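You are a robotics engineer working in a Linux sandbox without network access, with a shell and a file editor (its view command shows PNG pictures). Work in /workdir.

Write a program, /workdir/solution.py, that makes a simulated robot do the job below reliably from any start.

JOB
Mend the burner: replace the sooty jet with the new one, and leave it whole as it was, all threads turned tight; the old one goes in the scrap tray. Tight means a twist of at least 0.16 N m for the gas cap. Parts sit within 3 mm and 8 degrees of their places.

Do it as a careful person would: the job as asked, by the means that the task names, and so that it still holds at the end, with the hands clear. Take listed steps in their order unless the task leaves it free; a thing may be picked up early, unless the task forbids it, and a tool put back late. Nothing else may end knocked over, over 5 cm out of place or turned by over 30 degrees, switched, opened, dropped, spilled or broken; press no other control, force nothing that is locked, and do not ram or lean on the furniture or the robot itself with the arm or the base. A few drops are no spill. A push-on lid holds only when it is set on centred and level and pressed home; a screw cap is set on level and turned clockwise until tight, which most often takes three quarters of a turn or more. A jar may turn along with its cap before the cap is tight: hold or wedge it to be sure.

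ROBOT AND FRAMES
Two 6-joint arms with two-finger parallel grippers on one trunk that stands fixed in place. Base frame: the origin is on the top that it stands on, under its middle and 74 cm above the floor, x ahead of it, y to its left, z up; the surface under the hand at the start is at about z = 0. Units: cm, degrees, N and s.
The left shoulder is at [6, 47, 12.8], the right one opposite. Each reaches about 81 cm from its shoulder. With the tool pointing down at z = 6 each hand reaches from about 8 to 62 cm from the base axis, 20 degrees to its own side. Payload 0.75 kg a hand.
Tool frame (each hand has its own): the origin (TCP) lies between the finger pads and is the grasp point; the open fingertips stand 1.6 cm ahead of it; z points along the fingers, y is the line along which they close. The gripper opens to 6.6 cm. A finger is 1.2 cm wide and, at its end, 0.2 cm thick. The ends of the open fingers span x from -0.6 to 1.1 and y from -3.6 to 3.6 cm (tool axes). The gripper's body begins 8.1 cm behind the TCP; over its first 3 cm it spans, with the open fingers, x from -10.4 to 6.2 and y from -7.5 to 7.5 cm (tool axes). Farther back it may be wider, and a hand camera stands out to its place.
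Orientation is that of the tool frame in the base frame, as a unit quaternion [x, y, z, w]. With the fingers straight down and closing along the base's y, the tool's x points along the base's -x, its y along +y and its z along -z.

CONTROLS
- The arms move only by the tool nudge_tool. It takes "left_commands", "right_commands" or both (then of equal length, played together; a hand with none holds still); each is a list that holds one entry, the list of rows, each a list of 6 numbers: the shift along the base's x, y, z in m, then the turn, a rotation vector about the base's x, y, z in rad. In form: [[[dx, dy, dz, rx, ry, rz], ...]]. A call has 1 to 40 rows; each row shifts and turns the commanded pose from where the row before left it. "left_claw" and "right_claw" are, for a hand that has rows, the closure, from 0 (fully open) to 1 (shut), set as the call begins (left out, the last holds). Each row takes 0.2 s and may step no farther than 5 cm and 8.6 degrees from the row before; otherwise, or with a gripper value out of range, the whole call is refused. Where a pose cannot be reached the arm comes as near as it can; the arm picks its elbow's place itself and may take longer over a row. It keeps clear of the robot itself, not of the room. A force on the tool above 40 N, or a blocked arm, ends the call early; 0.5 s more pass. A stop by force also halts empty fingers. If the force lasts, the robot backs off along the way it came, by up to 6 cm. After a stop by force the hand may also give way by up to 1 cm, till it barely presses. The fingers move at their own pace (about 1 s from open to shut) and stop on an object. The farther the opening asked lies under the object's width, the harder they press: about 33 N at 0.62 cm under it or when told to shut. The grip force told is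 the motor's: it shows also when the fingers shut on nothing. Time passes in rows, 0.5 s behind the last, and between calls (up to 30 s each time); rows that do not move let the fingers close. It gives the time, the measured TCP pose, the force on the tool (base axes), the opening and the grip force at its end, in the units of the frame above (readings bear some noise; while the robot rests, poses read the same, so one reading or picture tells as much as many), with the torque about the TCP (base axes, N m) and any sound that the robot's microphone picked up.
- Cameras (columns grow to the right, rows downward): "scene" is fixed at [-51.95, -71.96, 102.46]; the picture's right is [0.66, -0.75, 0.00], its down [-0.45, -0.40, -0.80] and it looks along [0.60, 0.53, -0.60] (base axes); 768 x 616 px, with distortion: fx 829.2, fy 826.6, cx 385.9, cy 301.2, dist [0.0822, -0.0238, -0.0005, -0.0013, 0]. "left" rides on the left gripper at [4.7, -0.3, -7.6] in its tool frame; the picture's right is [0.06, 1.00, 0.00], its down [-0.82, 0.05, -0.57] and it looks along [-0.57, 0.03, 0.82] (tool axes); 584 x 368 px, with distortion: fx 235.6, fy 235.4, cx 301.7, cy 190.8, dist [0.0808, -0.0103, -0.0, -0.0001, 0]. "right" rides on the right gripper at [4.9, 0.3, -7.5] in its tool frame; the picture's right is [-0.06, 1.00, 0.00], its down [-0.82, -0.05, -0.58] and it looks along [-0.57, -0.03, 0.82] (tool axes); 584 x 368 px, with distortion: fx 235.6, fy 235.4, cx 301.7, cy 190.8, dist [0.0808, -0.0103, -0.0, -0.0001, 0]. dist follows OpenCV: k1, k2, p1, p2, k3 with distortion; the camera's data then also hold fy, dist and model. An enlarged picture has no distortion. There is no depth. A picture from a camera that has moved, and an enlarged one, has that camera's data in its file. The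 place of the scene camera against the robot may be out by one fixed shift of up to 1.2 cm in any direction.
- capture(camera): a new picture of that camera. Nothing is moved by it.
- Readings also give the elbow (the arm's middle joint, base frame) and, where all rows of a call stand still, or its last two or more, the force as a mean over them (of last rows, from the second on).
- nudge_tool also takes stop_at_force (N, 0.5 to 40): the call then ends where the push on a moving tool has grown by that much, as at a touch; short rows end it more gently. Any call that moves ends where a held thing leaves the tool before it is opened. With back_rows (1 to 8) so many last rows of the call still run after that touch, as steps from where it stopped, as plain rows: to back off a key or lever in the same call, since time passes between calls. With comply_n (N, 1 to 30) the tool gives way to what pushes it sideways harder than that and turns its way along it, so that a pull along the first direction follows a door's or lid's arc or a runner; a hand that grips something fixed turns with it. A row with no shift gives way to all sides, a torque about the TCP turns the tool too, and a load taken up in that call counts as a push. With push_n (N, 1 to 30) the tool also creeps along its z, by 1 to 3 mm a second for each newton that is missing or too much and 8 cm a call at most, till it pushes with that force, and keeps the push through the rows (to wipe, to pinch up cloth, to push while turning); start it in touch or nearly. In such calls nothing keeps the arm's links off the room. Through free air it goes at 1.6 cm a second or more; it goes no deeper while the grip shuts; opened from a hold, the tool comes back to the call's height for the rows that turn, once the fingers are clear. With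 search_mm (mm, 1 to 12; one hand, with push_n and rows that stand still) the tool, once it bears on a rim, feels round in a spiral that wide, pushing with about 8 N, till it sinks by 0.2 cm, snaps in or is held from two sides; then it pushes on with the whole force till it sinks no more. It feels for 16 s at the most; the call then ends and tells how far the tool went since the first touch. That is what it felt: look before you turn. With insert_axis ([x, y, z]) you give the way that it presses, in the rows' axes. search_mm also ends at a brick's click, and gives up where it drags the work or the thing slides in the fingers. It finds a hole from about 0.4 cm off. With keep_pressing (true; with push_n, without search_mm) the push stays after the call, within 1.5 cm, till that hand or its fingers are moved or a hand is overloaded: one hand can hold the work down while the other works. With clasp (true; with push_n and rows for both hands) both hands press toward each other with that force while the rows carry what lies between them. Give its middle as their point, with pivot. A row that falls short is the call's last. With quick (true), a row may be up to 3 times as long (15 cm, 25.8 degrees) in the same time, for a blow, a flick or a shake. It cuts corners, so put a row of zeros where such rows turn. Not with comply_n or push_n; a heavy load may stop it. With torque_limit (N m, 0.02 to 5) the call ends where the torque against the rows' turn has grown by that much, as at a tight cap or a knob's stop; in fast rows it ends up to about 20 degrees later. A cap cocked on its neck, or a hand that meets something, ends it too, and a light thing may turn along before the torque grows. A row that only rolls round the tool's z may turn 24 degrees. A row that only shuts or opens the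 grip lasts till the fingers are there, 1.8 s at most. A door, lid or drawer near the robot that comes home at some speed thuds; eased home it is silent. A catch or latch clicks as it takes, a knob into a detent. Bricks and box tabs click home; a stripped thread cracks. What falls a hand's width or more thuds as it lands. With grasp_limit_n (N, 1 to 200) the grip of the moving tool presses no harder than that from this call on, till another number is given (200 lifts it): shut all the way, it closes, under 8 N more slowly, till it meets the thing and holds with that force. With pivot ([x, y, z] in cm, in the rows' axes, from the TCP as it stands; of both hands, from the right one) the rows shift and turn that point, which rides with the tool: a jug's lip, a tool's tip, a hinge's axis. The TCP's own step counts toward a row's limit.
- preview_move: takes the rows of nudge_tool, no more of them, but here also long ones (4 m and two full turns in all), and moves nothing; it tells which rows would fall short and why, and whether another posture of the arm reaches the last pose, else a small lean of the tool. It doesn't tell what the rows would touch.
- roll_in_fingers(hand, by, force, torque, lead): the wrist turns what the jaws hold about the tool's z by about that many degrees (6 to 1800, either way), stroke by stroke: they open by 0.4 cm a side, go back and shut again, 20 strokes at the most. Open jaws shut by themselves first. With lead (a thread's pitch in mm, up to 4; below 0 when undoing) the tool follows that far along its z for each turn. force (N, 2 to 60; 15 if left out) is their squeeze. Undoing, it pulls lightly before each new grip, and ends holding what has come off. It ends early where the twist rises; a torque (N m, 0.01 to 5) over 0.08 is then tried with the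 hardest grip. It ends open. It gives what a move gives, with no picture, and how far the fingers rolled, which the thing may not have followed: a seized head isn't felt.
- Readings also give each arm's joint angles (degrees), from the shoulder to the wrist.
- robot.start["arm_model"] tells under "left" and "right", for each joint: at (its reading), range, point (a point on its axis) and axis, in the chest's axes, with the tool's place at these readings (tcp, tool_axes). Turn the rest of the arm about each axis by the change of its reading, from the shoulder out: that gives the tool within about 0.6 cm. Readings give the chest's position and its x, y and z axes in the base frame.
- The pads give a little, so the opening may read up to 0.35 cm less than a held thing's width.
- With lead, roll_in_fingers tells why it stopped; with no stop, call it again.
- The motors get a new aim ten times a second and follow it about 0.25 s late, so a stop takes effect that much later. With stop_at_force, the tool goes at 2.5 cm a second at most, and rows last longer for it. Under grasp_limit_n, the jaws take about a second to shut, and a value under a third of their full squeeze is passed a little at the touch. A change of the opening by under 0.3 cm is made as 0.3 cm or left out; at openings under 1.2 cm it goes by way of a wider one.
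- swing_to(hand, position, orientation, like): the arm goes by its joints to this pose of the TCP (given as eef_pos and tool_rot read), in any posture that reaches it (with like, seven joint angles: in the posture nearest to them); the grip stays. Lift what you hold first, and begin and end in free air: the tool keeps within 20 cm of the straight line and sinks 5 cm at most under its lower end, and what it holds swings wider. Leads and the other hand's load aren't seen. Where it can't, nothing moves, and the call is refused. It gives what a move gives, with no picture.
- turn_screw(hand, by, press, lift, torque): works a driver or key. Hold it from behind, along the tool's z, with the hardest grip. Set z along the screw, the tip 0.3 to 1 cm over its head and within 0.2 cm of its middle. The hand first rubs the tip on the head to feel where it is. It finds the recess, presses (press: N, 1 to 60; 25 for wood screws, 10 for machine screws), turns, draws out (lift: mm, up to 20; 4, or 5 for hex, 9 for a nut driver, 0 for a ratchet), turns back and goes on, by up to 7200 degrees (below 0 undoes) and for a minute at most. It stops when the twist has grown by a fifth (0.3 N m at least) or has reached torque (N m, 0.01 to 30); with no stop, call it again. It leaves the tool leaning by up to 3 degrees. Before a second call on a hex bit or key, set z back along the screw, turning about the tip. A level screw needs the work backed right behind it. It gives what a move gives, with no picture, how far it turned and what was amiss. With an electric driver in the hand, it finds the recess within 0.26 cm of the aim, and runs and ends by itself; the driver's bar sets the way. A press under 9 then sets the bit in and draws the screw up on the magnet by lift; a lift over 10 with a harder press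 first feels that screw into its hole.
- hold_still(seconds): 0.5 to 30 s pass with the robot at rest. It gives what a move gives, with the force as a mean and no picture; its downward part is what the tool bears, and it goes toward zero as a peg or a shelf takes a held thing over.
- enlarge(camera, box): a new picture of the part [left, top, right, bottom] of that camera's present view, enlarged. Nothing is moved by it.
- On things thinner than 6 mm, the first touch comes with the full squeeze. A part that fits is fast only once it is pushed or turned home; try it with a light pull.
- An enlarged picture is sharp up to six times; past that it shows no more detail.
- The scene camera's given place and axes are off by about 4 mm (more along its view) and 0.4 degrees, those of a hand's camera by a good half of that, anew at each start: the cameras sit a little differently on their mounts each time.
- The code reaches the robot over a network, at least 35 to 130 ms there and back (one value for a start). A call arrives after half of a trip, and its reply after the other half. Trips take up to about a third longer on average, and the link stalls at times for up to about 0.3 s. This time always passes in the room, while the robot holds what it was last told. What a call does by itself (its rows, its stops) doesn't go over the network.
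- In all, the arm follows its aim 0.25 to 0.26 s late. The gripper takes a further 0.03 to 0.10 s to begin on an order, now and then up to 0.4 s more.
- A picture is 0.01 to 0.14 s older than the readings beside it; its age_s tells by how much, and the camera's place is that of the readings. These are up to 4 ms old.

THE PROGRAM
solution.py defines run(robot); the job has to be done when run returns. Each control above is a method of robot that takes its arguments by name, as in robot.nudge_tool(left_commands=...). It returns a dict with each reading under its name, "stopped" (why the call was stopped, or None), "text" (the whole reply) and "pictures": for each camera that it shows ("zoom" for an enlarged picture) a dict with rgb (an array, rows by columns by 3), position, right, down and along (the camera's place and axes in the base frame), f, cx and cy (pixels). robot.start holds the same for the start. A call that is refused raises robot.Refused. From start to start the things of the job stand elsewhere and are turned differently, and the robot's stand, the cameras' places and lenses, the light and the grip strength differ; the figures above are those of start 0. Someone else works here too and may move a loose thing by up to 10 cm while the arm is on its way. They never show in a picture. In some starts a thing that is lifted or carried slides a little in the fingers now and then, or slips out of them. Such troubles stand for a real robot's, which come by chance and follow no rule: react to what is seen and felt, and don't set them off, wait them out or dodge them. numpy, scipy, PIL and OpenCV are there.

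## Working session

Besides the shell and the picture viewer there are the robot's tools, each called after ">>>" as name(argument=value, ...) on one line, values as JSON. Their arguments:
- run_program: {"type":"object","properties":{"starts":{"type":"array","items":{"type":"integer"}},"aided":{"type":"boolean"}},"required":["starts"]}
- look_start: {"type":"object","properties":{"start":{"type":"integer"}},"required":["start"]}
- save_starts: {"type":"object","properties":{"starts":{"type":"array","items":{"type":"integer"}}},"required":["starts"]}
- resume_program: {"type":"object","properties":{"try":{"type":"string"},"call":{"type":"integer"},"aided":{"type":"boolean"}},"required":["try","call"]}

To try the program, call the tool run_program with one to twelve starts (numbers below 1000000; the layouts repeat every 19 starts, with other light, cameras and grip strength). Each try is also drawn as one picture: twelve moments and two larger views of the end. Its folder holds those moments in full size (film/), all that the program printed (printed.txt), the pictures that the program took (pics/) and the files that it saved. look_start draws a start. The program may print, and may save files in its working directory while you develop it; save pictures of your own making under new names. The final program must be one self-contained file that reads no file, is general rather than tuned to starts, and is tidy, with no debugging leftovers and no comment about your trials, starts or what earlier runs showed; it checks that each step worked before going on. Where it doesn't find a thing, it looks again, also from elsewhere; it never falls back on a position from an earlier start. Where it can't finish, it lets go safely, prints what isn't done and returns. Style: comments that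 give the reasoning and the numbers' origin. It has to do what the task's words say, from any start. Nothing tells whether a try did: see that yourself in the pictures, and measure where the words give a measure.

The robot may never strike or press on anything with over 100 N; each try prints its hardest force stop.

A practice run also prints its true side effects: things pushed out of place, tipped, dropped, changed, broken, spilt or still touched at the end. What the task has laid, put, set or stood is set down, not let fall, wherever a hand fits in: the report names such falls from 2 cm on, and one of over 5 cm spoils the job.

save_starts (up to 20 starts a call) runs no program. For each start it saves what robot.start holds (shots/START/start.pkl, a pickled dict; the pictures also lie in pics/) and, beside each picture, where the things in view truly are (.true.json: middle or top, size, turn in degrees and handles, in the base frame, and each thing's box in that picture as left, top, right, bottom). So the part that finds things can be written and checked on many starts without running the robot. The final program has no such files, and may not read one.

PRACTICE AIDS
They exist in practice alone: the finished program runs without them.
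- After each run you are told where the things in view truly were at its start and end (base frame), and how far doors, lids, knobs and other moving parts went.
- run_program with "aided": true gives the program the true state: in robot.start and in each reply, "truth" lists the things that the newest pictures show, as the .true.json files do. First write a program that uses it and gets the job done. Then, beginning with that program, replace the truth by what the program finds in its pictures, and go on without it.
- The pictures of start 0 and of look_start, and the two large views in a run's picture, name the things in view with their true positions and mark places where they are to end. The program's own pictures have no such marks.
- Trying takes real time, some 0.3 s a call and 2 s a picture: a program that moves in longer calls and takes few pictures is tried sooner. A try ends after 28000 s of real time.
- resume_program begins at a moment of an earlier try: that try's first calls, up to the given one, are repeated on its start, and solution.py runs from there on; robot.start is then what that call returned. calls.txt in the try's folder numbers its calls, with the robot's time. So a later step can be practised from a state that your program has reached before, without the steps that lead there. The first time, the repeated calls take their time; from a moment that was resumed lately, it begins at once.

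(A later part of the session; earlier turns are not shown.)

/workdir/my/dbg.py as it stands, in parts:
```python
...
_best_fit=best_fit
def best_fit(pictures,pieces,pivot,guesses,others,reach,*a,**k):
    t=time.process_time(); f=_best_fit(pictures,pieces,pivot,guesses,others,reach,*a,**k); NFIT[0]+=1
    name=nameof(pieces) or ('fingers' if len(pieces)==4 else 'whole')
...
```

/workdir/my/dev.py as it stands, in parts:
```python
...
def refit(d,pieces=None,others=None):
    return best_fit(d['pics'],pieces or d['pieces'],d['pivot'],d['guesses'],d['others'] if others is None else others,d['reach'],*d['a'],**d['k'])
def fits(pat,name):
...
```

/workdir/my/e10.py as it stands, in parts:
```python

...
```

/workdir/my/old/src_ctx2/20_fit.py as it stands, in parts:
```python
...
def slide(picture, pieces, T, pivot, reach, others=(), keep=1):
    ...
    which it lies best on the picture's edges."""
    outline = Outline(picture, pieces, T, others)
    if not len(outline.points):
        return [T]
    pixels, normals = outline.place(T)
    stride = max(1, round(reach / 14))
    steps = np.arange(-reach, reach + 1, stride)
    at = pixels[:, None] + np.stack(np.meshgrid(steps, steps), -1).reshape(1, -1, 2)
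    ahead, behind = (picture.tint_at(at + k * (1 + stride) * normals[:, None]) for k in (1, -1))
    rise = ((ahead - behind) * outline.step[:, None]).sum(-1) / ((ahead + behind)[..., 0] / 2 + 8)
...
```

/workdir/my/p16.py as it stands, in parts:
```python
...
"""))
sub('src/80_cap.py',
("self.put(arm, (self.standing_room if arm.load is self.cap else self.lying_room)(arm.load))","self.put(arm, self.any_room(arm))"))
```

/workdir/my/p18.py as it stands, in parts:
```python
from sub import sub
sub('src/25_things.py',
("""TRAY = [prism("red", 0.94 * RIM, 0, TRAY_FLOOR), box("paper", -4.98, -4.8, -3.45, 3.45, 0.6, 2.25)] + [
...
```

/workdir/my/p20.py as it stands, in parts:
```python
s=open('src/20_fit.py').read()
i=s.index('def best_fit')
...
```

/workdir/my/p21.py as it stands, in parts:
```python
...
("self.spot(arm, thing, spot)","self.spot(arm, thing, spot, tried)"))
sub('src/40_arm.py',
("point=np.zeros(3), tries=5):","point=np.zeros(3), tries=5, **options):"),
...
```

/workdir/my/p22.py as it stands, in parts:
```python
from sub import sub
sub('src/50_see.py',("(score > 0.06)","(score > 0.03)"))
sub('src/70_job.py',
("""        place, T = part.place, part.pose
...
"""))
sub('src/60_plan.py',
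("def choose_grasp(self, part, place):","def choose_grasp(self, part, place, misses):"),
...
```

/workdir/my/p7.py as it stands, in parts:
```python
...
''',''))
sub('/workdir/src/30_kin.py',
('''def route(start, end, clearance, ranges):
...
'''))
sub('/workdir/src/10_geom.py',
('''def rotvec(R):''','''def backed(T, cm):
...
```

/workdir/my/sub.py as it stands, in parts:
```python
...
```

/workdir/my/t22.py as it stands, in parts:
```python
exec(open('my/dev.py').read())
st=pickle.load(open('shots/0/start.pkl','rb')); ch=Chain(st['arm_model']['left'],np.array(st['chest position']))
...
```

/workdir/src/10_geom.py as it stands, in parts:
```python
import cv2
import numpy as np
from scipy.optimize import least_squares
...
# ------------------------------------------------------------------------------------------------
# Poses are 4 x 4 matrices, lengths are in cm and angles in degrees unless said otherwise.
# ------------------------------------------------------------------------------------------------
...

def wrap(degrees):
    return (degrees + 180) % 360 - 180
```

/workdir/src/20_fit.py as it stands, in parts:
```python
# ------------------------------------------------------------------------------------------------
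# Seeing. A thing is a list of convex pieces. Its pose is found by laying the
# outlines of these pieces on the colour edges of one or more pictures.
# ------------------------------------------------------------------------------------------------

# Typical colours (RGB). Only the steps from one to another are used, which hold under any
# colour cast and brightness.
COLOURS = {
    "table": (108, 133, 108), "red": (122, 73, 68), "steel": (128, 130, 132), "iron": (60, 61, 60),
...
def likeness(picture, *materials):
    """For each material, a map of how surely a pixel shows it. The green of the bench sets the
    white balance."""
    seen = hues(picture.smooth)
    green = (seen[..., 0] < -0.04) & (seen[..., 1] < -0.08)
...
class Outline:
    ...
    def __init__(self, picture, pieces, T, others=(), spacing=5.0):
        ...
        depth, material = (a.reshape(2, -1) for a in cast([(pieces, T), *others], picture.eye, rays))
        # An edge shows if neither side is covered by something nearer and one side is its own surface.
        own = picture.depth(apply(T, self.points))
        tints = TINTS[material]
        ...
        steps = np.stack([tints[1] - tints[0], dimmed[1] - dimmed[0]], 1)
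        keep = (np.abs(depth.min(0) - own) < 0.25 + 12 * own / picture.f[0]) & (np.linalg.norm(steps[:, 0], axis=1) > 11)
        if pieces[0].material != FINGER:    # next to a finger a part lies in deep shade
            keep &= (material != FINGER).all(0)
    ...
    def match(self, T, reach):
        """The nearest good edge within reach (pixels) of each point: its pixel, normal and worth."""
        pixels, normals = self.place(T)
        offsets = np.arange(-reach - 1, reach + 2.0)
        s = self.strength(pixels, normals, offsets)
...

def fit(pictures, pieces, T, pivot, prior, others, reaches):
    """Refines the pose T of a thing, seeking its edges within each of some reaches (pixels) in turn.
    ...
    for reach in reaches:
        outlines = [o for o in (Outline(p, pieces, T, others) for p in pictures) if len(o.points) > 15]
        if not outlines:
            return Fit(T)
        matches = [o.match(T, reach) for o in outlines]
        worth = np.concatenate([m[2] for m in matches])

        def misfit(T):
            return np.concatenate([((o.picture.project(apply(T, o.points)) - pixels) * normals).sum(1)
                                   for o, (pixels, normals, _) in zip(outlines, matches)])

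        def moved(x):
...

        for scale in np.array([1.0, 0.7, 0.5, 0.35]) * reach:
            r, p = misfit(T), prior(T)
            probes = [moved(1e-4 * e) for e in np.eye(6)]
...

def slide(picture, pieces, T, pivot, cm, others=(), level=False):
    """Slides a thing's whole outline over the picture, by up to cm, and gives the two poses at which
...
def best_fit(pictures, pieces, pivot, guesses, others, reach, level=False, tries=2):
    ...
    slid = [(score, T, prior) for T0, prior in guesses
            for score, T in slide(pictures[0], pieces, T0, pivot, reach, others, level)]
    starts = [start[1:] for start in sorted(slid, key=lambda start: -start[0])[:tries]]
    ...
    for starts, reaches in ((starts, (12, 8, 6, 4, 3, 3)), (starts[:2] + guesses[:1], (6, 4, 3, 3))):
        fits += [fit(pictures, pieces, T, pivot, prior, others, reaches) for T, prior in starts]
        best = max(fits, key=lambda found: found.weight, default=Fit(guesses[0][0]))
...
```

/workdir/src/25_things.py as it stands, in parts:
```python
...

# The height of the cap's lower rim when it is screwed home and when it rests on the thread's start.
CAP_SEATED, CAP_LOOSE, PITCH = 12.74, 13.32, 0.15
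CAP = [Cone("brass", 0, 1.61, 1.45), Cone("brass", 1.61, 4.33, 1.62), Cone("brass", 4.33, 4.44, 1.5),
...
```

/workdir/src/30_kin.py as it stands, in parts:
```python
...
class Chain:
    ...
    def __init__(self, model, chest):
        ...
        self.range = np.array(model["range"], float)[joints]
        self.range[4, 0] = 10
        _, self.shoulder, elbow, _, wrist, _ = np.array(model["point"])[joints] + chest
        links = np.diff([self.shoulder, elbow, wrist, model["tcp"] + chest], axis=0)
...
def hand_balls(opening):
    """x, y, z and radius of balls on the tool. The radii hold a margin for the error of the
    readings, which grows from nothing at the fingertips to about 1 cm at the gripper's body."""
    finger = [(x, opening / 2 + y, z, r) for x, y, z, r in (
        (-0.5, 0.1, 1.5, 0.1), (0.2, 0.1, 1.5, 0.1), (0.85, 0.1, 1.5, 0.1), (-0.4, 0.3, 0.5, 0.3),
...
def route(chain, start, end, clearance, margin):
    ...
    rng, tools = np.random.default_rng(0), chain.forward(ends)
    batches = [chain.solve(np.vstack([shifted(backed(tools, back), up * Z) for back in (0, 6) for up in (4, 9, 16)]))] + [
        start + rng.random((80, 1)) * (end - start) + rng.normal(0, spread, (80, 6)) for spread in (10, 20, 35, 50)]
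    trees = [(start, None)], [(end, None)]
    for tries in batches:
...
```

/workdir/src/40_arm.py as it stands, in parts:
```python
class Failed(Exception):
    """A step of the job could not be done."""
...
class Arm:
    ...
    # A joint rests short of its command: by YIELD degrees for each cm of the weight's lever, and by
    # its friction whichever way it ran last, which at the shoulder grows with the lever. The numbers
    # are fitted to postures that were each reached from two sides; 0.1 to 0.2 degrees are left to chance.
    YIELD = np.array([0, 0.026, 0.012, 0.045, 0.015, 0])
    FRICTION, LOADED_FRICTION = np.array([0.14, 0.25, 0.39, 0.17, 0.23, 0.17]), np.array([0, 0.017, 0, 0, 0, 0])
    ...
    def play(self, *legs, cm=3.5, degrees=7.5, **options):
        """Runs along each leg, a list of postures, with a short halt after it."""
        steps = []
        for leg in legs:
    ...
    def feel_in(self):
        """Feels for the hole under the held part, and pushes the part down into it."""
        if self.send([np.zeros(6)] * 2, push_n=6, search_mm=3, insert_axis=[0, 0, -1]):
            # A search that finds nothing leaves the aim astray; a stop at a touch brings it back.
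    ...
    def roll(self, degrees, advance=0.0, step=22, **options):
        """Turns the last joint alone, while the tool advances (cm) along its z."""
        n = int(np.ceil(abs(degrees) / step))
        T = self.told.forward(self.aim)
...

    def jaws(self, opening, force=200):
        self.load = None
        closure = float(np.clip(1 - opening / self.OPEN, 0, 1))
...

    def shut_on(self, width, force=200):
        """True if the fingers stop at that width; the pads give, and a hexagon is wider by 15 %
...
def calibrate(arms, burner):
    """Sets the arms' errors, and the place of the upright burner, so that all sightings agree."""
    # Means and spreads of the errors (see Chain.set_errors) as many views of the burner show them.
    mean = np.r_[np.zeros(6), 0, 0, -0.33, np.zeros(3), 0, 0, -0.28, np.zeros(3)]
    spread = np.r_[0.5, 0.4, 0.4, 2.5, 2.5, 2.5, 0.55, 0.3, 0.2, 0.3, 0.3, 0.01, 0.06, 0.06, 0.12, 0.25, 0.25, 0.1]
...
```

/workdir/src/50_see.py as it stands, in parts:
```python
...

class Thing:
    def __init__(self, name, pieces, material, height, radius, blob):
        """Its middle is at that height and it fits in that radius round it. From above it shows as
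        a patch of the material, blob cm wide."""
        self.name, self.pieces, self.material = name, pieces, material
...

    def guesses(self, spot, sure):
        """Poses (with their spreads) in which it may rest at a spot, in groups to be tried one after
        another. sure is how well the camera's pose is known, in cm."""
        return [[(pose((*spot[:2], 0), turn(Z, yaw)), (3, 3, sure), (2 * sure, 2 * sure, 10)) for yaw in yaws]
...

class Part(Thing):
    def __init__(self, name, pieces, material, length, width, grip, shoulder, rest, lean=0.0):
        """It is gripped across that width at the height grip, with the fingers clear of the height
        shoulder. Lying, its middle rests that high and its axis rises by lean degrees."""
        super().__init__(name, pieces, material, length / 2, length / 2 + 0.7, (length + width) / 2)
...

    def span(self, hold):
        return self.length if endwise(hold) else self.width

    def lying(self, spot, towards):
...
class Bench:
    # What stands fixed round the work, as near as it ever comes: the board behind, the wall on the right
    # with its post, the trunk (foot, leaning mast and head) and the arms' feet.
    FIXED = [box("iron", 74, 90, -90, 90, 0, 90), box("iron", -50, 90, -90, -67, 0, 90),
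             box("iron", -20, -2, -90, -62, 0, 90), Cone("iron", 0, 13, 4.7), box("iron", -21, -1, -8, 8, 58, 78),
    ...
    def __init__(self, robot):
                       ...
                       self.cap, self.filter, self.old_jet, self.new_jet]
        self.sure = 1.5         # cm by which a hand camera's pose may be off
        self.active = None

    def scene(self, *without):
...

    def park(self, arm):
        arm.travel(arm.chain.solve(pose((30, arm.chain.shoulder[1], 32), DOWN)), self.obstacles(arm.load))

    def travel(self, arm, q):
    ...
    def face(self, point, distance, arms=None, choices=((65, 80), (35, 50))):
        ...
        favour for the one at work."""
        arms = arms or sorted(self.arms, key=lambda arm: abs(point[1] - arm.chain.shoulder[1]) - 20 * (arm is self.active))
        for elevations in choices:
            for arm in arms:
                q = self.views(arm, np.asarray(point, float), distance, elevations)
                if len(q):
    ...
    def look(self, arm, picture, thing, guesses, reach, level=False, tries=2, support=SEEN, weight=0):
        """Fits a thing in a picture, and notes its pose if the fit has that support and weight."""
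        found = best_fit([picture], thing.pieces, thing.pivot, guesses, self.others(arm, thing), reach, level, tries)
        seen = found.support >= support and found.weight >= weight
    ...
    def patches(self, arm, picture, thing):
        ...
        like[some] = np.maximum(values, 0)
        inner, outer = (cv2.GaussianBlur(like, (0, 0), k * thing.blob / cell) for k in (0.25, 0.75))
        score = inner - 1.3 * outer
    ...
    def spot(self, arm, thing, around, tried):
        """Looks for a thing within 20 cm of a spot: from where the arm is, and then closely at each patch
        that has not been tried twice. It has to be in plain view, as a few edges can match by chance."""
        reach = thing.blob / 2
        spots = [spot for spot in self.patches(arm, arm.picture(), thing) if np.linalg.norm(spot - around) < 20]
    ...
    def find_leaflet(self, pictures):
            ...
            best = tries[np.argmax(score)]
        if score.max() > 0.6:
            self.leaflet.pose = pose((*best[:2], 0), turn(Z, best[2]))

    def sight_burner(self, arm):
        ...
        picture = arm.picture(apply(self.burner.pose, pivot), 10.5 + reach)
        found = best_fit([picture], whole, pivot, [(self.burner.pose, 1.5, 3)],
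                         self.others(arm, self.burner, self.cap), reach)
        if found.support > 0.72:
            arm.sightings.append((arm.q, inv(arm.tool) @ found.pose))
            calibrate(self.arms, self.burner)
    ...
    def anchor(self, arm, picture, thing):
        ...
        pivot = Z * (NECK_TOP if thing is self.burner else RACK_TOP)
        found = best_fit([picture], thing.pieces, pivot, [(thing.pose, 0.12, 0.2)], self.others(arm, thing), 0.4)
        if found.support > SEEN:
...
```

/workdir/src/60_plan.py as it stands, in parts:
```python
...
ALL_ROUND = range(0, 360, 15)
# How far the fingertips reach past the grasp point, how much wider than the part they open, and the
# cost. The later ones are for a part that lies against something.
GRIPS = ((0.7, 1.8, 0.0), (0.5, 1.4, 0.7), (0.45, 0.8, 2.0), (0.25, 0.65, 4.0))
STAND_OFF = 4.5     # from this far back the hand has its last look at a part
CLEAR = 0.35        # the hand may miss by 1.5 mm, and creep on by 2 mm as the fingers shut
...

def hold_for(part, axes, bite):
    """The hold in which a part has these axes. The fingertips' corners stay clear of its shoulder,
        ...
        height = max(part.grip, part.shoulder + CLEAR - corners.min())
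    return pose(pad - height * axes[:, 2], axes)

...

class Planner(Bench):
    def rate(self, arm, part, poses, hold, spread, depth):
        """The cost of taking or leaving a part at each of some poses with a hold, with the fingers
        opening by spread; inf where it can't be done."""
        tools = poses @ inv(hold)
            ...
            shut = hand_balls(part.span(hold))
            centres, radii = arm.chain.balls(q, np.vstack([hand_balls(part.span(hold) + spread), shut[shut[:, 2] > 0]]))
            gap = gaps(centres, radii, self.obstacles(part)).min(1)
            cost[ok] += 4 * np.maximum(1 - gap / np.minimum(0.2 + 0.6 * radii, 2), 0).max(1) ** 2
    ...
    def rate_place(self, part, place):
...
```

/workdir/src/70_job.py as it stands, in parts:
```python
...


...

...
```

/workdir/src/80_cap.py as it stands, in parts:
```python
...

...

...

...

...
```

View /workdir/my/t.png

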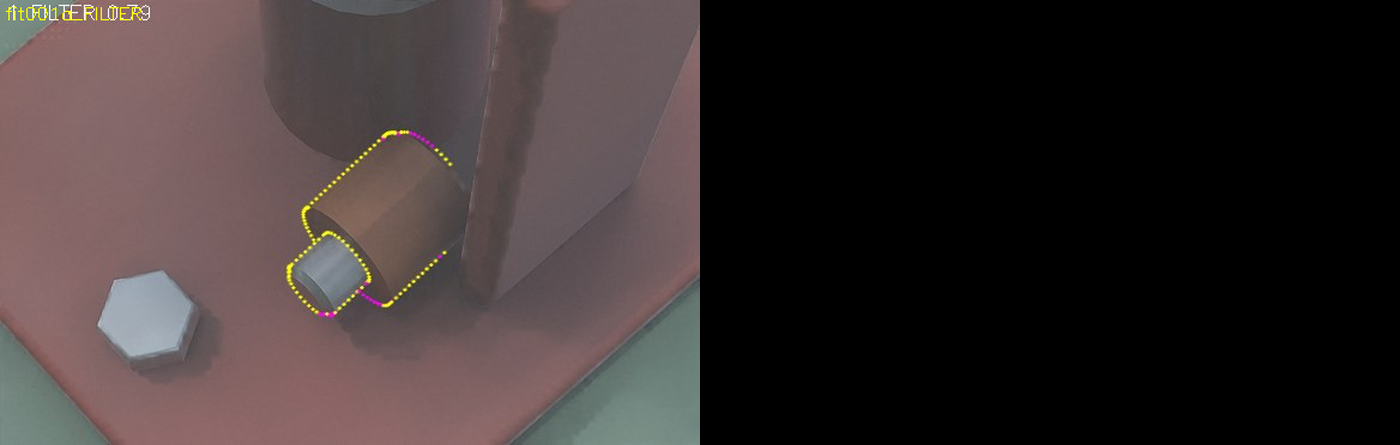

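```bash
cd /workdir/my && export OMP_NUM_THREADS=1; cat > t53.py <<'E'
from off import *
rng=np.random.default_rng(1)
def rest_poses(job,part,host,n):
    out=[]; axis=np.linspace(0,1,8)
    pts=np.vstack([p.edges(100*X,.3)[0] for p in part.pieces])
    while len(out)<n:
        xy=host.pose[:2,3]+rng.uniform(-1,1,2)*((6,7) if host is job.burner else (5,11))
        z=job.floor(np.array([[*xy,0.]]))[0]
        if z>1: continue
        T=part.lying(np.array([*xy,z]),rng.uniform(0,360)); P=apply(inv(host.pose)@T,pts)
        g=min(p.gap(P).min() for p in host.pieces[int(host is job.burner):])
        g0=host.pieces[0].gap(P).min()
        if 0<g<.25 and g0>-.06 or (host is job.burner and z==0 and 0<g0<.2 and rng.random()<.15): out.append(T)
    return out
def least(job,part,shift):
    poses=spun([respun(part.pose,Z)],ALL_ROUND)[0]; best=np.inf
    for bite,spread,cost in GRIPS:
        for arm in job.arms:
            for axes in ATTITUDES:
                if shift and endwise(axes): continue
                h=backed(hold_for(part,axes,bite),shift)
                best=min(best,job.rate(arm,part,poses,h,spread,0).min()+cost)
        if best<8: break
    return best
job=job_at('034_start63','take_cap_off')
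for name,host,shifts in (('filter',job.burner,(-.6,.5)),('filter',job.rack,(-.6,.5)),('new_jet',job.burner,(-1.9,.5)),('new_jet',job.rack,(-1.9,.5))):
    part=getattr(job,name); keep=part.pose; part.place=None; rows=[]
    for T in rest_poses(job,part,host,24):
        part.pose=T; c=least(job,part,0)
        rows.append([c]+[least(job,part,s) if c>10 else c for s in shifts])
    part.pose=keep; a=np.array(rows)
    print(name,host.name,'none',np.isinf(a[:,0]).sum(),'loose',((a[:,0]>10)&np.isfinite(a[:,0])).sum(),*[r.round().tolist() for r in a if r[0]>10],flush=True)
E
time python3 t53.py
```

```text
filter burner none 0 loose 13 [16.0, 12.0, inf] [16.0, inf, inf] [22.0, inf, inf] [11.0, 8.0, 14.0] [27.0, 10.0, inf] [10.0, 6.0, 12.0] [14.0, 14.0, 13.0] [10.0, 13.0, 10.0] [14.0, 14.0, 10.0] [13.0, 13.0, 9.0] [13.0, inf, 13.0] [13.0, 13.0, 13.0] [32.0, inf, inf]
filter rack none 1 loose 4 [16.0, 7.0, inf] [inf, inf, 12.0] [21.0, inf, inf] [17.0, inf, 12.0] [22.0, 22.0, inf]
new_jet burner none 0 loose 6 [14.0, inf, 14.0] [14.0, 12.0, 13.0] [10.0, 16.0, inf] [27.0, inf, inf] [10.0, 16.0, 16.0] [20.0, 16.0, inf]
new_jet rack none 0 loose 4 [24.0, 21.0, inf] [10.0, inf, 9.0] [12.0, inf, 10.0] [16.0, inf, 14.0]
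real	0m58.627s
user	0m57.734s
sys	0m0.327s
```

```bash
cd /workdir && export OMP_NUM_THREADS=1; cat > my/p23.py <<'E'
from sub import sub
sub('src/60_plan.py',
("""# How far the fingertips reach past the grasp point, how much wider than the part they open, and the
# cost. The later ones are for a part that lies against something.
GRIPS = ((0.7, 1.8, 0.0), (0.5, 1.4, 0.7), (0.45, 0.8, 2.0), (0.25, 0.65, 4.0))
""","""# How far the fingertips reach past the grasp point, how far that is moved along the part, how much
# wider than the part they open, and the cost. The later ones are for a part that lies against something.
GRIPS = ((0.7, 0, 1.8, 0), (0.5, 0, 1.4, 0.7), (0.45, 0, 0.8, 2), (0.25, 0, 0.65, 4),
         (0.35, -0.6, 0.7, 7), (0.35, 0.5, 0.7, 7))
"""),
("def hold_for(part, axes, bite):","def hold_for(part, axes, bite, along):"),
("    return pose(pad - height * axes[:, 2], axes)","    return pose(pad - (height + along * (not endwise(axes))) * axes[:, 2], axes)"),
("        bite, spread, _ = GRIPS[0]","        bite, along, spread, _ = GRIPS[0]"),
("hold_for(part, axes, bite), spread, place.depth)","hold_for(part, axes, bite, along), spread, place.depth)"),
("hold_for(part, axes, bite), spread, depth)","hold_for(part, axes, bite, along), spread, depth)"),
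("for bite, spread, cost in GRIPS]","for bite, along, spread, cost in GRIPS]"),
("        bite, spread, _ = GRIPS[g]\n        hold = hold_for(part, ATTITUDES[s], bite)","        bite, along, spread, _ = GRIPS[g]\n        hold = hold_for(part, ATTITUDES[s], bite, along)"))
sub('src/70_job.py',("GRIPS[0][1]","GRIPS[0][2]"))
E
PYTHONPATH=my python3 my/p23.py; my/build.sh my/dbg.py my/res.py my/e10.py
```

```text
1807 solution.py
```

>>> resume_program(try="034_start63", call=127, aided=true)

```text
start 63: the program ran to its end; ended at 352 s after 42 calls; force stops 0; side effects: none; picture: runs/037_start63/film.png
truly, at the start (base frame, cm): new jet middle [10.7, -13.2, 0.6], turned -139.0 degrees; gas cap middle [27.0, 2.0, 15.8], turned -90.0 degrees; scrap tray top [27.0, 38.0, 0.4], turned -90.0 degrees; scrap tray middle [27.0, 38.0, 1.4], turned -90.0 degrees; leaflet middle [58.7, -0.1, 13.3], turned -70.0 degrees
truly, at the end (base frame, cm): new jet middle [10.7, -13.2, 0.6], turned -139.0 degrees; gas filter middle [27.0, -36.0, 4.8], turned -60.0 degrees; gas cap middle [9.1, 18.3, 3.1], turned 155.0 degrees; sooty jet middle [27.0, 2.0, 12.8], turned -90.0 degrees; scrap tray top [27.0, 38.0, 0.4], turned -90.0 degrees; scrap tray middle [27.0, 38.0, 1.4], turned -90.0 degrees; ball valve middle [68.0, -50.5, 2.2], turned -81.0 degrees; ball valve lever middle [68.2, -52.0, 4.8], turned to 0.0 degrees (shut 90.0, open 0.0)
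truly, parts that move: ball valve lever turns from 90 (shut) to 0 (open) degrees: 0 at the start, 0 to 0 on the way, 0 at the end
ok
```

```bash
cd /workdir && cp -r src my/old/src_v4 && cat > my/p24.py <<'E'
from sub import sub
sub('src/10_geom.py',
("import cv2\n",'''"""Mends the burner: takes off the gas cap and the filter, swaps the sooty jet for the new one, puts
the filter back and screws the cap on tight.

The arms' readings are some degrees off and their joints sag and stick, while the holes leave a
millimetre of play or less. So each arm's errors are first learned from views of the bolted burner,
and before each grasp or insertion the part and its seat are measured with the camera of the very
hand that does it. A part is looked at again once it has been let go; one that has slipped or been
moved is sought and taken anew.
"""
import cv2
'''),
("# Poses are 4 x 4 matrices, lengths are in cm and angles in degrees unless said otherwise.",
 "# Geometry. Poses are 4 x 4 matrices; lengths are in cm and angles in degrees unless said otherwise."))
sub('src/20_fit.py',
("""# Seeing. A thing is a list of convex pieces. Its pose is found by laying the
# outlines of these pieces on the colour edges of one or more pictures.
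""","""# Seeing. A thing is a list of convex pieces. Its pose is found by laying the outlines of these
# pieces on the colour edges of a picture.
"""),
("""# Typical colours (RGB). Only the steps from one to another are used, which hold under any
# colour cast and brightness.
""","""# Typical colours (RGB), read off pictures. Only the steps from one to another are used, which hold
# under any colour cast and brightness.
"""),
("""    white balance.\"\"\"
""","""    white balance; after that a hue still varies by about a tenth, and brightness by a third.\"\"\"
"""),
("""        # An edge shows if neither side is covered by something nearer and one side is its own surface.
""","""        # An edge shows if neither side is covered by something nearer, one side is its own surface,
        # and the step between them stands out of a picture's grain.
"""),
("""        keep = (np.abs(depth.min(0) - own) < 0.25 + 12 * own / picture.f[0]) & (np.linalg.norm(steps[:, 0], axis=1) > 11)
""","""        keep = np.abs(depth.min(0) - own) < 0.25 + 12 * own / picture.f[0]
        keep &= np.linalg.norm(steps[:, 0], axis=1) > 11
"""),
("""        \"\"\"The nearest good edge within reach (pixels) of each point: its pixel, normal and worth.\"\"\"
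""","""        \"\"\"The nearest good edge within reach (pixels) of each point: its pixel, normal and worth.
        A step of 4 % of the brightness may be grain; one of 18 % is surely an edge.\"\"\"
"""),
("def fit(pictures, pieces","def fit(picture, pieces"),
("""        outlines = [o for o in (Outline(p, pieces, T, others) for p in pictures) if len(o.points) > 15]
        if not outlines:
            return Fit(T)
        matches = [o.match(T, reach) for o in outlines]
        worth = np.concatenate([m[2] for m in matches])

        def misfit(T):
            return np.concatenate([((o.picture.project(apply(T, o.points)) - pixels) * normals).sum(1)
                                   for o, (pixels, normals, _) in zip(outlines, matches)])
""","""        outline = Outline(picture, pieces, T, others)
        if len(outline.points) <= 15:       # too few to settle six unknowns
            return Fit(T)
        pixels, normals, worth = outline.match(T, reach)

        def misfit(T):
            return ((picture.project(apply(T, outline.points)) - pixels) * normals).sum(1)
"""),
("""        for scale in np.array([1.0, 0.7, 0.5, 0.35]) * reach:
""","""        # Gauss-Newton steps, in which points that miss by more than a shrinking scale count less and less.
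        for scale in np.array([1.0, 0.7, 0.5, 0.35]) * reach:
"""),
("def best_fit(pictures,","def best_fit(picture,"),("slide(pictures[0],","slide(picture,"),("fit(pictures, pieces, T, pivot, prior, others, reaches) for","fit(picture, pieces, T, pivot, prior, others, reaches) for"))
sub('src/30_kin.py',
("""    batches = [chain.solve(np.vstack([shifted(backed(tools, back), up * Z) for back in (0, 6) for up in (4, 9, 16)]))] + [
        start + rng.random((80, 1)) * (end - start) + rng.normal(0, spread, (80, 6)) for spread in (10, 20, 35, 50)]
""","""    above = np.vstack([shifted(backed(tools, back), up * Z) for back in (0, 6) for up in (4, 9, 16)])
    batches = [chain.solve(above)] + [start + rng.random((80, 1)) * (end - start) + rng.normal(0, spread, (80, 6))
                                      for spread in (10, 20, 35, 50)]
"""),
("""        self.range[4, 0] = 10
""","""        self.range[4, 0] = 10               # the wrist stays bent the one way
"""),
("""    \"\"\"x, y, z and radius of balls on the tool. The radii hold a margin for the error of the
    readings, which grows from nothing at the fingertips to about 1 cm at the gripper's body.\"\"\"
""","""    \"\"\"x, y, z and radius of balls that cover the hand as the task gives its size. The radii hold a margin
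    for the error of the readings, which grows from nothing at the fingertips to about 1 cm at the body.\"\"\"
"""))
sub('src/40_arm.py',
("""    # its friction whichever way it ran last, which at the shoulder grows with the lever. The numbers
    # are fitted to postures that were each reached from two sides; 0.1 to 0.2 degrees are left to chance.
""","""    # its friction whichever way it ran last, which at the shoulder grows with the lever. These are the
    # mean and half the difference of a joint's miss when a posture is reached from the two sides.
"""),
("best_fit([picture], ","best_fit(picture, "),
("""    # Means and spreads of the errors (see Chain.set_errors) as many views of the burner show them.
""","""    # What is known of the errors (see Chain.set_errors) beforehand. Most of the degrees that the task
    # tells of lie in the three wrist joints; the foot sits about 3 mm lower, and the hand is as much
    # shorter, than the robot's model has them. A sighting is good to 0.5 mm and 0.15 degrees.
"""),
("""        \"\"\"Feels for the hole under the held part, and pushes the part down into it.\"\"\"
""","""        \"\"\"Feels for the hole under the held part, and pushes the part down into it. The parts slide in
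        freely, so a light push will do.\"\"\"
"""),
("""    def jaws(self, opening, force=200):
""","""    def jaws(self, opening, force=FULL_GRIP):
"""),
("def shut_on(self, width, force=200):","def shut_on(self, width, force=FULL_GRIP):"),
("class Failed(Exception):","FULL_GRIP = 200     # as a limit of the grip's force, this lifts the limit\n\n\nclass Failed(Exception):"),
("""        \"\"\"Runs along each leg, a list of postures, with a short halt after it.\"\"\"
""","""        \"\"\"Runs along each leg, a list of postures, with a short halt after it. The rows' steps keep
        within the 5 cm and 8.6 degrees allowed.\"\"\"
"""),
("""        \"\"\"Turns the last joint alone, while the tool advances (cm) along its z.\"\"\"
""","""        \"\"\"Turns the last joint alone, while the tool advances (cm) along its z. A row that only rolls
        may step 24 degrees.\"\"\"
"""))
sub('src/50_see.py',
("found = best_fit([picture], thing.pieces, thing.pivot,","found = best_fit(picture, thing.pieces, thing.pivot,"),
("best_fit([picture], whole","best_fit(picture, whole"),
("best_fit([picture], thing.pieces, pivot","best_fit(picture, thing.pieces, pivot"),
("""    # What stands fixed round the work, as near as it ever comes: the board behind, the wall on the right
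    # with its post, the trunk (foot, leaning mast and head) and the arms' feet.
""","""    \"\"\"The things and the arms, with the ways of finding where the things are.\"\"\"
    # What stands fixed round the work, drawn in by as much as the stand's place may differ: the board
    # behind, the wall on the right with its post, the trunk (foot, head and leaning mast) and the arms' feet.
"""),
("""        arms = arms or sorted(self.arms, key=lambda arm: abs(point[1] - arm.chain.shoulder[1]) - 20 * (arm is self.active))
        for elevations in choices:
            for arm in arms:
""","""        def way(arm):
            return abs(point[1] - arm.chain.shoulder[1]) - 20 * (arm is self.active)

        for elevations in choices:
            for arm in arms or sorted(self.arms, key=way):
"""),
("""        \"\"\"Looks for a thing within 20 cm of a spot: from where the arm is, and then closely at each patch
        that has not been tried twice. It has to be in plain view, as a few edges can match by chance.\"\"\"
""","""        \"\"\"Looks for a thing within 20 cm of a spot (twice as far as someone may move it): from where the
        arm is, and then closely at each patch that has not been tried twice. It has to be in plain view,
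        as a few edges can match by chance.\"\"\"
"""),
("""        inner, outer = (cv2""","""        # A patch of the right size: much likeness within it and little round it.
        inner, outer = (cv2"""),
("""        if score.max() > 0.6:
""","""        if score.max() > 0.6:       # of up to 2 a picture; without a pose, a stand-in keeps the arms off it
"""),
("""        if found.support > 0.72:
""","""        if found.support > SEEN + 0.1:      # everything else is measured by these views
"""),
("""        self.sure = 1.5         # cm by which a hand camera's pose may be off
        self.active = None
""","""        self.sure = 1.5         # cm by which a hand camera's pose may be off, till the arms' errors are learned
        self.active = None      # the arm at work
"""),
("""class Thing:
""","""class Thing:
    \"\"\"Something on the bench; its pose is None till it has been seen.\"\"\"

"""),
("""class Part(Thing):
""","""class Part(Thing):
    \"\"\"A loose part of the burner.\"\"\"

"""),
("""    def span(self, hold):
""","""    def span(self, hold):
        \"\"\"Its size between the fingers.\"\"\"
"""),
("""    def guesses(self, spot, sure):
        lying""","""    def guesses(self, spot, sure):
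        \"\"\"It may lie with any heading, or stand on either end.\"\"\"
        lying"""),
("""    def park(self, arm):
""","""    def park(self, arm):
        \"\"\"Takes the hand high up ahead of its shoulder, clear of everything.\"\"\"
"""))
sub('src/60_plan.py',
("""class Planner(Bench):
""","""class Planner(Bench):
    \"\"\"Rates grasps and places by cost: 1 is a small drawback, and 10 is borne only in need.\"\"\"

"""),
("""            centres, radii = arm.chain.balls(q, np.vstack([hand_balls(part.span(hold) + spread), shut[shut[:, 2] > 0]]))
""","""            hand = np.vstack([hand_balls(part.span(hold) + spread), shut[shut[:, 2] > 0]])
            centres, radii = arm.chain.balls(q, hand)
"""),
("""        the place if one grasp serves for both, else at a spot from which a second grasp does.\"\"\"
""","""        the place if one grasp serves for both, else at a spot from which a second grasp does. After
        misses the costs are stirred, so that another grasp gets its turn.\"\"\"
"""),
("    # then try another way",""),
("""        on_corners =""","""        # A hexagon is best taken by its flats; a lying one turns to them by itself.
        on_corners ="""),
("""        if total.min() > 16:
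""","""        if total.min() > 16:        # both ends are awkward: laying it down on the way may be better
"""))
sub('src/70_job.py',
("""class Handler(Planner):
""","""class Handler(Planner):
    \"\"\"Takes parts and puts them down, checking each move by sight or by the fingers' opening.\"\"\"

"""),
("""            guesses, reach = [(turned(T, over * T[:3, 0], part.middle), (1, 1, 0.15), (1, 1, 20)) for over in (0, np.pi)], 1.5
""","""            guesses, reach = [(turned(T, over * T[:3, 0], part.middle), (1, 1, 0.15), (1, 1, 20))
                              for over in (0, np.pi)], 1.5
"""),
("""        \"\"\"Whether a part, as last seen, is in a place.\"\"\"
""","""        \"\"\"Whether a part, as last seen, is in a place: within the tray's walls, or within the task's
        3 mm of its seat and, to be safe, 6 of its 8 degrees.\"\"\"
"""),
("""        if part is self.cap and depth and arm.tool[2, 3] < height + 0.35:
""","""        if part is self.cap and depth and arm.tool[2, 3] < height + 0.35:      # the soft arm has not followed
"""),
("""def upright(host, height, depth, spots=((0, 0),)):
""","""def upright(host, height, depth, spots=((0, 0),)):
    \"\"\"The place of a part that stands in or over a host, with its lower end at that height.\"\"\"
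"""),
("""        part = arm.load
        for attempt in range(8):
""","""        part = arm.load
        for attempt in range(8):        # the last two are for laying it down, to be taken with another grasp
"""))
sub('src/80_cap.py',
("""class Job(Handler):
""","""class Job(Handler):
    \"\"\"The steps of the job.\"\"\"
"""),
("force=200, **options","force=FULL_GRIP, **options"),
("""        self.old_head, self.new_head = (upright(jet, JET_LENGTH - SPIGOT, SPIGOT) for jet in (self.old_jet, self.new_jet))
""","""        self.old_head = upright(self.old_jet, JET_LENGTH - SPIGOT, SPIGOT)
        self.new_head = upright(self.new_jet, JET_LENGTH - SPIGOT, SPIGOT)
"""),
("""    def take_cap_off(self):
""","""    def take_cap_off(self):
        \"\"\"Unscrews the cap and stands it on the bench. If it still holds, its height tells how far to go on.\"\"\"
"""),
("""    def take_filter_out(self):
""","""    def take_filter_out(self):
        \"\"\"With the cap off, the filter should show on the jet; it is sighted there before it is taken.\"\"\"
"""),
("""    def install(self, part, place):
""","""    def install(self, part, place):
        \"\"\"Brings a part to its seat, till a look from the side shows it there.\"\"\"
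"""))
sub('src/25_things.py',
("""# The height of the cap's lower rim when it is screwed home and when it rests on the thread's start.
""","""# The height of the cap's lower rim when it is screwed home and when it rests on the thread's start,
# and how far it sinks with each turn.
"""))
sub('my/dbg.py',("def best_fit(pictures,pieces,pivot,guesses,others,reach,*a,**k):\n    t=time.process_time(); f=_best_fit(pictures,","def best_fit(picture,pieces,pivot,guesses,others,reach,*a,**k):\n    pictures=[picture]; t=time.process_time(); f=_best_fit(picture,"))
sub('my/dev.py',("best_fit(d['pics'],","best_fit(d['pics'][0],"))
E
PYTHONPATH=my python3 my/p24.py && cat > my/build.sh <<'E'
#!/bin/bash
# usage: build.sh [extra files appended]  (no args: the final program)
cd /workdir
if [ $# -eq 0 ]; then F=$(ls src/[0-9]*.py); else F="$(ls src/[0-8]*.py) $@"; fi
python3 -c "
import sys
open('solution.py','w').write('\n\n\n'.join(open(f).read().strip('\n') for f in sys.argv[1:])+'\n')" $F
python3 -m py_compile solution.py && wc -l solution.py
E
my/build.sh; awk 'length>120{print FILENAME": "FNR": "length}' src/*.py; python3 - <<'E'
import ast,re,collections
s=open('/workdir/solution.py').read(); t=ast.parse(s)
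words=collections.Counter(re.findall(r'[A-Za-z_]\w*',re.sub(r'"""[\s\S]*?"""|#.*','',s)))
names={n.name for n in ast.walk(t) if isinstance(n,(ast.FunctionDef,ast.ClassDef))}|{n.id for n in ast.walk(t) if isinstance(n,ast.Name)}|{n.attr for n in ast.walk(t) if isinstance(n,ast.Attribute) and isinstance(n.ctx,ast.Store)}
import builtins
print([n for n in names if words[n]<2 and not hasattr(builtins,n)])
for f in ast.walk(t):
    if isinstance(f,ast.FunctionDef):
        used={n.id for n in ast.walk(f) if isinstance(n,ast.Name) and isinstance(n.ctx,ast.Load)}
        un=[a.arg for a in f.args.args if a.arg not in used and a.arg!='self']+[n.id for n in ast.walk(f) if isinstance(n,ast.Name) and isinstance(n.ctx,ast.Store) and n.id not in used and n.id!='_']
        if un: print(f.name,un)
E
grep -n -i -E "start [0-9]|trial|earlier|\bruns?\b.*show|debug|TODO" solution.py
```

```text
1771 solution.py
['wrap', 'run']
edges ['eye']
```

```bash
cd /workdir && python3 - <<'E'
s=open('src/10_geom.py').read(); i=s.index('def wrap'); open('src/10_geom.py','w').write(s[:i].rstrip()+'\n')
E
my/build.sh; cp solution.py my/old/final_v1.py; md5sum solution.py
```

```text
1767 solution.py
b33dd3f8b860e603f0233a31e3488fd7  solution.py
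```

>>> run_program(starts=[500,501,502,503,504,505,506,507,508,509,510,511])

```text
start 500: the program ran to its end; ended at 528 s after 282 calls; force stops 0; side effects: none; picture: runs/038_start500/film.png
truly, at the start (base frame, cm): new jet middle [10.7, -13.2, 0.6], turned -139.0 degrees; gas cap middle [27.0, 2.0, 15.8], turned -90.0 degrees; scrap tray top [27.0, 38.0, 0.4], turned -90.0 degrees; scrap tray middle [27.0, 38.0, 1.4], turned -90.0 degrees; leaflet middle [58.7, -0.1, 13.3], turned -70.0 degrees
truly, at the end (base frame, cm): gas cap middle [27.0, 2.0, 15.8], turned 78.0 degrees; sooty jet middle [27.4, 38.0, 1.0], turned 171.0 degrees; scrap tray top [27.0, 38.0, 0.4], turned -90.0 degrees; scrap tray middle [27.0, 38.0, 1.4], turned -90.0 degrees
The burner is mended, and the sooty jet lies in the scrap tray.

start 501: the program ran to its end; ended at 572 s after 277 calls; force stops 0; side effects: none; picture: runs/038_start501/film.png
truly, at the start (base frame, cm): new jet middle [23.8, -16.6, 0.6], turned -12.0 degrees; gas cap middle [22.0, -3.0, 15.8], turned -90.0 degrees; scrap tray top [22.0, 33.0, 0.4], turned -90.0 degrees; leaflet middle [50.3, -7.2, 13.3], turned -80.0 degrees; scrap tray middle [22.0, 33.0, 1.4], turned -90.0 degrees
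truly, at the end (base frame, cm): gas cap middle [22.0, -3.0, 15.8], turned -15.0 degrees; sooty jet middle [21.8, 33.4, 1.0], turned -102.0 degrees; scrap tray top [22.0, 33.0, 0.4], turned -90.0 degrees; scrap tray middle [22.0, 33.0, 1.4], turned -90.0 degrees; ball valve lever middle [63.3, -57.0, 4.8], turned to 0.0 degrees (shut 90.0, open 0.0)
truly, parts that move: ball valve lever turns from 90 (shut) to 0 (open) degrees: 0 at the start, 0 to 0 on the way, 0 at the end
The burner is mended, and the sooty jet lies in the scrap tray.

start 502: the program ran to its end; ended at 563 s after 275 calls; force stops 0; side effects: none; picture: runs/038_start502/film.png
truly, at the start (base frame, cm): new jet middle [13.1, -28.0, 0.6], turned -112.0 degrees; gas cap middle [27.0, 2.0, 15.8], turned -90.0 degrees; scrap tray top [27.0, 38.0, 0.4], turned -90.0 degrees; scrap tray middle [27.0, 38.0, 1.4], turned -90.0 degrees; leaflet middle [63.5, 3.8, 13.3], turned -79.0 degrees
truly, at the end (base frame, cm): gas cap middle [27.0, 2.0, 15.8], turned 29.0 degrees; sooty jet middle [26.8, 37.5, 1.0], turned -175.0 degrees; scrap tray top [27.0, 38.0, 0.4], turned -90.0 degrees; scrap tray middle [27.0, 38.0, 1.4], turned -90.0 degrees
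truly, parts that move: ball valve lever turns from 90 (shut) to 0 (open) degrees: 0 at the start, 0 to 0 on the way, 0 at the end
The burner is mended, and the sooty jet lies in the scrap tray.

start 503: the program ran to its end; ended at 574 s after 296 calls; force stops 0; side effects: none; picture: runs/038_start503/film.png
truly, at the start (base frame, cm): new jet middle [34.0, -14.4, 0.6], turned -148.0 degrees; gas cap middle [27.0, -3.0, 15.8], turned -90.0 degrees; scrap tray top [27.0, 33.0, 0.4], turned -90.0 degrees; leaflet middle [52.9, -1.4, 13.3], turned -100.0 degrees; scrap tray middle [27.0, 33.0, 1.4], turned -90.0 degrees
truly, at the end (base frame, cm): gas cap middle [27.0, -3.0, 15.8], turned 56.0 degrees; sooty jet middle [27.0, 32.5, 1.0], turned -174.0 degrees; scrap tray top [27.0, 33.0, 0.4], turned -90.0 degrees; scrap tray middle [27.0, 33.0, 1.4], turned -90.0 degrees
The burner is mended, and the sooty jet lies in the scrap tray.

start 504: the program ran to its end; ended at 625 s after 332 calls; force stops 0; side effects: none; picture: runs/038_start504/film.png
truly, at the start (base frame, cm): new jet middle [38.5, 4.4, 0.6], turned -57.0 degrees; gas cap middle [27.0, 2.0, 15.8], turned -90.0 degrees; scrap tray top [27.0, 38.0, 0.4], turned -90.0 degrees; scrap tray middle [27.0, 38.0, 1.4], turned -90.0 degrees
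truly, at the end (base frame, cm): gas cap middle [27.0, 2.0, 15.8], turned 88.0 degrees; sooty jet middle [26.9, 38.3, 1.0], turned -99.0 degrees; scrap tray top [27.0, 38.0, 0.4], turned -90.0 degrees; scrap tray middle [27.0, 38.0, 1.4], turned -90.0 degrees
truly, parts that move: ball valve lever turns from 90 (shut) to 0 (open) degrees: 0 at the start, 0 to 0 on the way, 0 at the end
The burner is mended, and the sooty jet lies in the scrap tray.

start 505: the program ran to its end; ended at 540 s after 272 calls; force stops 0; side effects: none; picture: runs/038_start505/film.png
truly, at the start (base frame, cm): new jet middle [16.9, 0.9, 0.6], turned 80.0 degrees; gas cap middle [27.0, 2.0, 15.8], turned -90.0 degrees; scrap tray top [27.0, 38.0, 0.4], turned -90.0 degrees; scrap tray middle [27.0, 38.0, 1.4], turned -90.0 degrees
truly, at the end (base frame, cm): gas cap middle [27.0, 2.0, 15.8], turned 28.0 degrees; sooty jet middle [26.8, 37.6, 1.0], turned -174.0 degrees; scrap tray top [27.0, 38.0, 0.4], turned -90.0 degrees; scrap tray middle [27.0, 38.0, 1.4], turned -90.0 degrees
The burner is mended, and the sooty jet lies in the scrap tray.

start 506: the program ran to its end; ended at 548 s after 261 calls; force stops 0; side effects: none; picture: runs/038_start506/film.png
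truly, at the start (base frame, cm): new jet middle [9.3, -15.1, 0.6], turned 160.0 degrees; gas cap middle [22.0, -13.0, 15.8], turned -90.0 degrees; leaflet middle [52.6, -16.8, 13.3], turned -91.0 degrees; scrap tray middle [22.0, 23.0, 1.4], turned -90.0 degrees
truly, at the end (base frame, cm): gas cap middle [22.0, -13.0, 15.8], turned 50.0 degrees; sooty jet middle [22.4, 22.9, 1.0], turned 169.0 degrees; scrap tray top [22.0, 23.0, 0.4], turned -90.0 degrees; scrap tray middle [22.0, 23.0, 1.4], turned -90.0 degrees; leaflet middle [52.6, -16.8, 13.3], turned -91.0 degrees
truly, parts that move: ball valve lever turns from 90 (shut) to 0 (open) degrees: 0 at the start, 0 to 0 on the way, 0 at the end
The burner is mended, and the sooty jet lies in the scrap tray.

start 507: the program ran to its end; ended at 617 s after 299 calls; force stops 0; side effects: none; picture: runs/038_start507/film.png
truly, at the start (base frame, cm): new jet middle [15.6, -13.1, 0.6], turned 36.0 degrees; gas cap middle [22.0, -3.0, 15.8], turned -90.0 degrees; scrap tray top [22.0, 33.0, 0.4], turned -90.0 degrees; leaflet middle [49.3, -6.4, 13.3], turned -107.0 degrees; scrap tray middle [22.0, 33.0, 1.4], turned -90.0 degrees
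truly, at the end (base frame, cm): gas cap middle [22.0, -3.0, 15.8], turned 58.0 degrees; sooty jet middle [22.0, 33.4, 1.0], turned -100.0 degrees; scrap tray top [22.0, 33.0, 0.4], turned -90.0 degrees; scrap tray middle [22.0, 33.0, 1.4], turned -90.0 degrees; ball valve lever middle [63.2, -57.0, 4.8], turned to 0.0 degrees (shut 90.0, open 0.0)
truly, parts that move: ball valve lever turns from 90 (shut) to 0 (open) degrees: 0 at the start, 0 to 0 on the way, 0 at the end
The burner is mended, and the sooty jet lies in the scrap tray.

start 508: the program ran to its end; ended at 572 s after 290 calls; force stops 0; side effects: none; picture: runs/038_start508/film.png
truly, at the start (base frame, cm): new jet middle [14.3, -26.1, 0.6], turned -65.0 degrees; gas cap middle [22.0, -3.0, 15.8], turned -90.0 degrees; scrap tray top [22.0, 33.0, 0.4], turned -90.0 degrees; scrap tray middle [22.0, 33.0, 1.4], turned -90.0 degrees; leaflet middle [59.4, -14.1, 13.3], turned -81.0 degrees
truly, at the end (base frame, cm): gas cap middle [22.0, -3.0, 15.8], turned 29.0 degrees; sooty jet middle [22.4, 33.2, 1.0], turned 171.0 degrees; scrap tray top [22.0, 33.0, 0.4], turned -90.0 degrees; scrap tray middle [22.0, 33.0, 1.4], turned -90.0 degrees; ball valve lever middle [63.3, -57.0, 4.8], turned to 0.0 degrees (shut 90.0, open 0.0)
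truly, parts that move: ball valve lever turns from 90 (shut) to 0 (open) degrees: 0 at the start, 0 to 0 on the way, 0 at the end
The burner is mended, and the sooty jet lies in the scrap tray.

start 509: the program ran to its end; ended at 579 s after 292 calls; force stops 0; side effects: none; picture: runs/038_start509/film.png
truly, at the start (base frame, cm): new jet middle [12.3, -28.2, 0.6], turned -144.0 degrees; gas cap middle [22.0, -13.0, 15.8], turned -90.0 degrees; scrap tray top [22.0, 23.0, 0.4], turned -90.0 degrees; leaflet middle [51.8, -21.8, 13.3], turned -102.0 degrees; scrap tray middle [22.0, 23.0, 1.4], turned -90.0 degrees
truly, at the end (base frame, cm): gas cap middle [22.0, -13.0, 15.8], turned 47.0 degrees; sooty jet middle [22.3, 22.8, 1.0], turned 169.0 degrees; scrap tray top [22.0, 23.0, 0.4], turned -90.0 degrees; scrap tray middle [22.0, 23.0, 1.4], turned -90.0 degrees; leaflet middle [51.8, -21.8, 13.3], turned -102.0 degrees
The burner is mended, and the sooty jet lies in the scrap tray.

start 510: the program ran to its end; ended at 543 s after 284 calls; force stops 0; side effects: none; picture: runs/038_start510/film.png
truly, at the start (base frame, cm): new jet middle [34.4, -9.0, 0.6], turned -150.0 degrees; gas cap middle [22.0, -8.0, 15.8], turned -90.0 degrees; scrap tray top [22.0, 28.0, 0.4], turned -90.0 degrees; scrap tray middle [22.0, 28.0, 1.4], turned -90.0 degrees; leaflet middle [61.4, -6.3, 13.3], turned -98.0 degrees
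truly, at the end (base frame, cm): gas cap middle [22.0, -8.0, 15.8], turned 45.0 degrees; sooty jet middle [22.4, 28.0, 1.0], turned 173.0 degrees; scrap tray top [22.0, 28.0, 0.4], turned -90.0 degrees; scrap tray middle [22.0, 28.0, 1.4], turned -90.0 degrees
truly, parts that move: ball valve lever turns from 90 (shut) to 0 (open) degrees: 0 at the start, 0 to 0 on the way, 0 at the end
The burner is mended, and the sooty jet lies in the scrap tray.

start 511: the program ran to its end; ended at 537 s after 272 calls; force stops 0; side effects: none; picture: runs/038_start511/film.png
truly, at the start (base frame, cm): new jet middle [32.5, -28.0, 0.6], turned 160.0 degrees; gas cap middle [27.0, -8.0, 15.8], turned -90.0 degrees; scrap tray top [27.0, 28.0, 0.4], turned -90.0 degrees; scrap tray middle [27.0, 28.0, 1.4], turned -90.0 degrees; leaflet middle [63.5, -9.3, 13.3], turned -107.0 degrees
truly, at the end (base frame, cm): gas cap middle [27.0, -8.0, 15.8], turned 34.0 degrees; sooty jet middle [27.3, 27.9, 1.0], turned 169.0 degrees; scrap tray top [27.0, 28.0, 0.4], turned -90.0 degrees; scrap tray middle [27.0, 28.0, 1.4], turned -90.0 degrees
The burner is mended, and the sooty jet lies in the scrap tray.
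```

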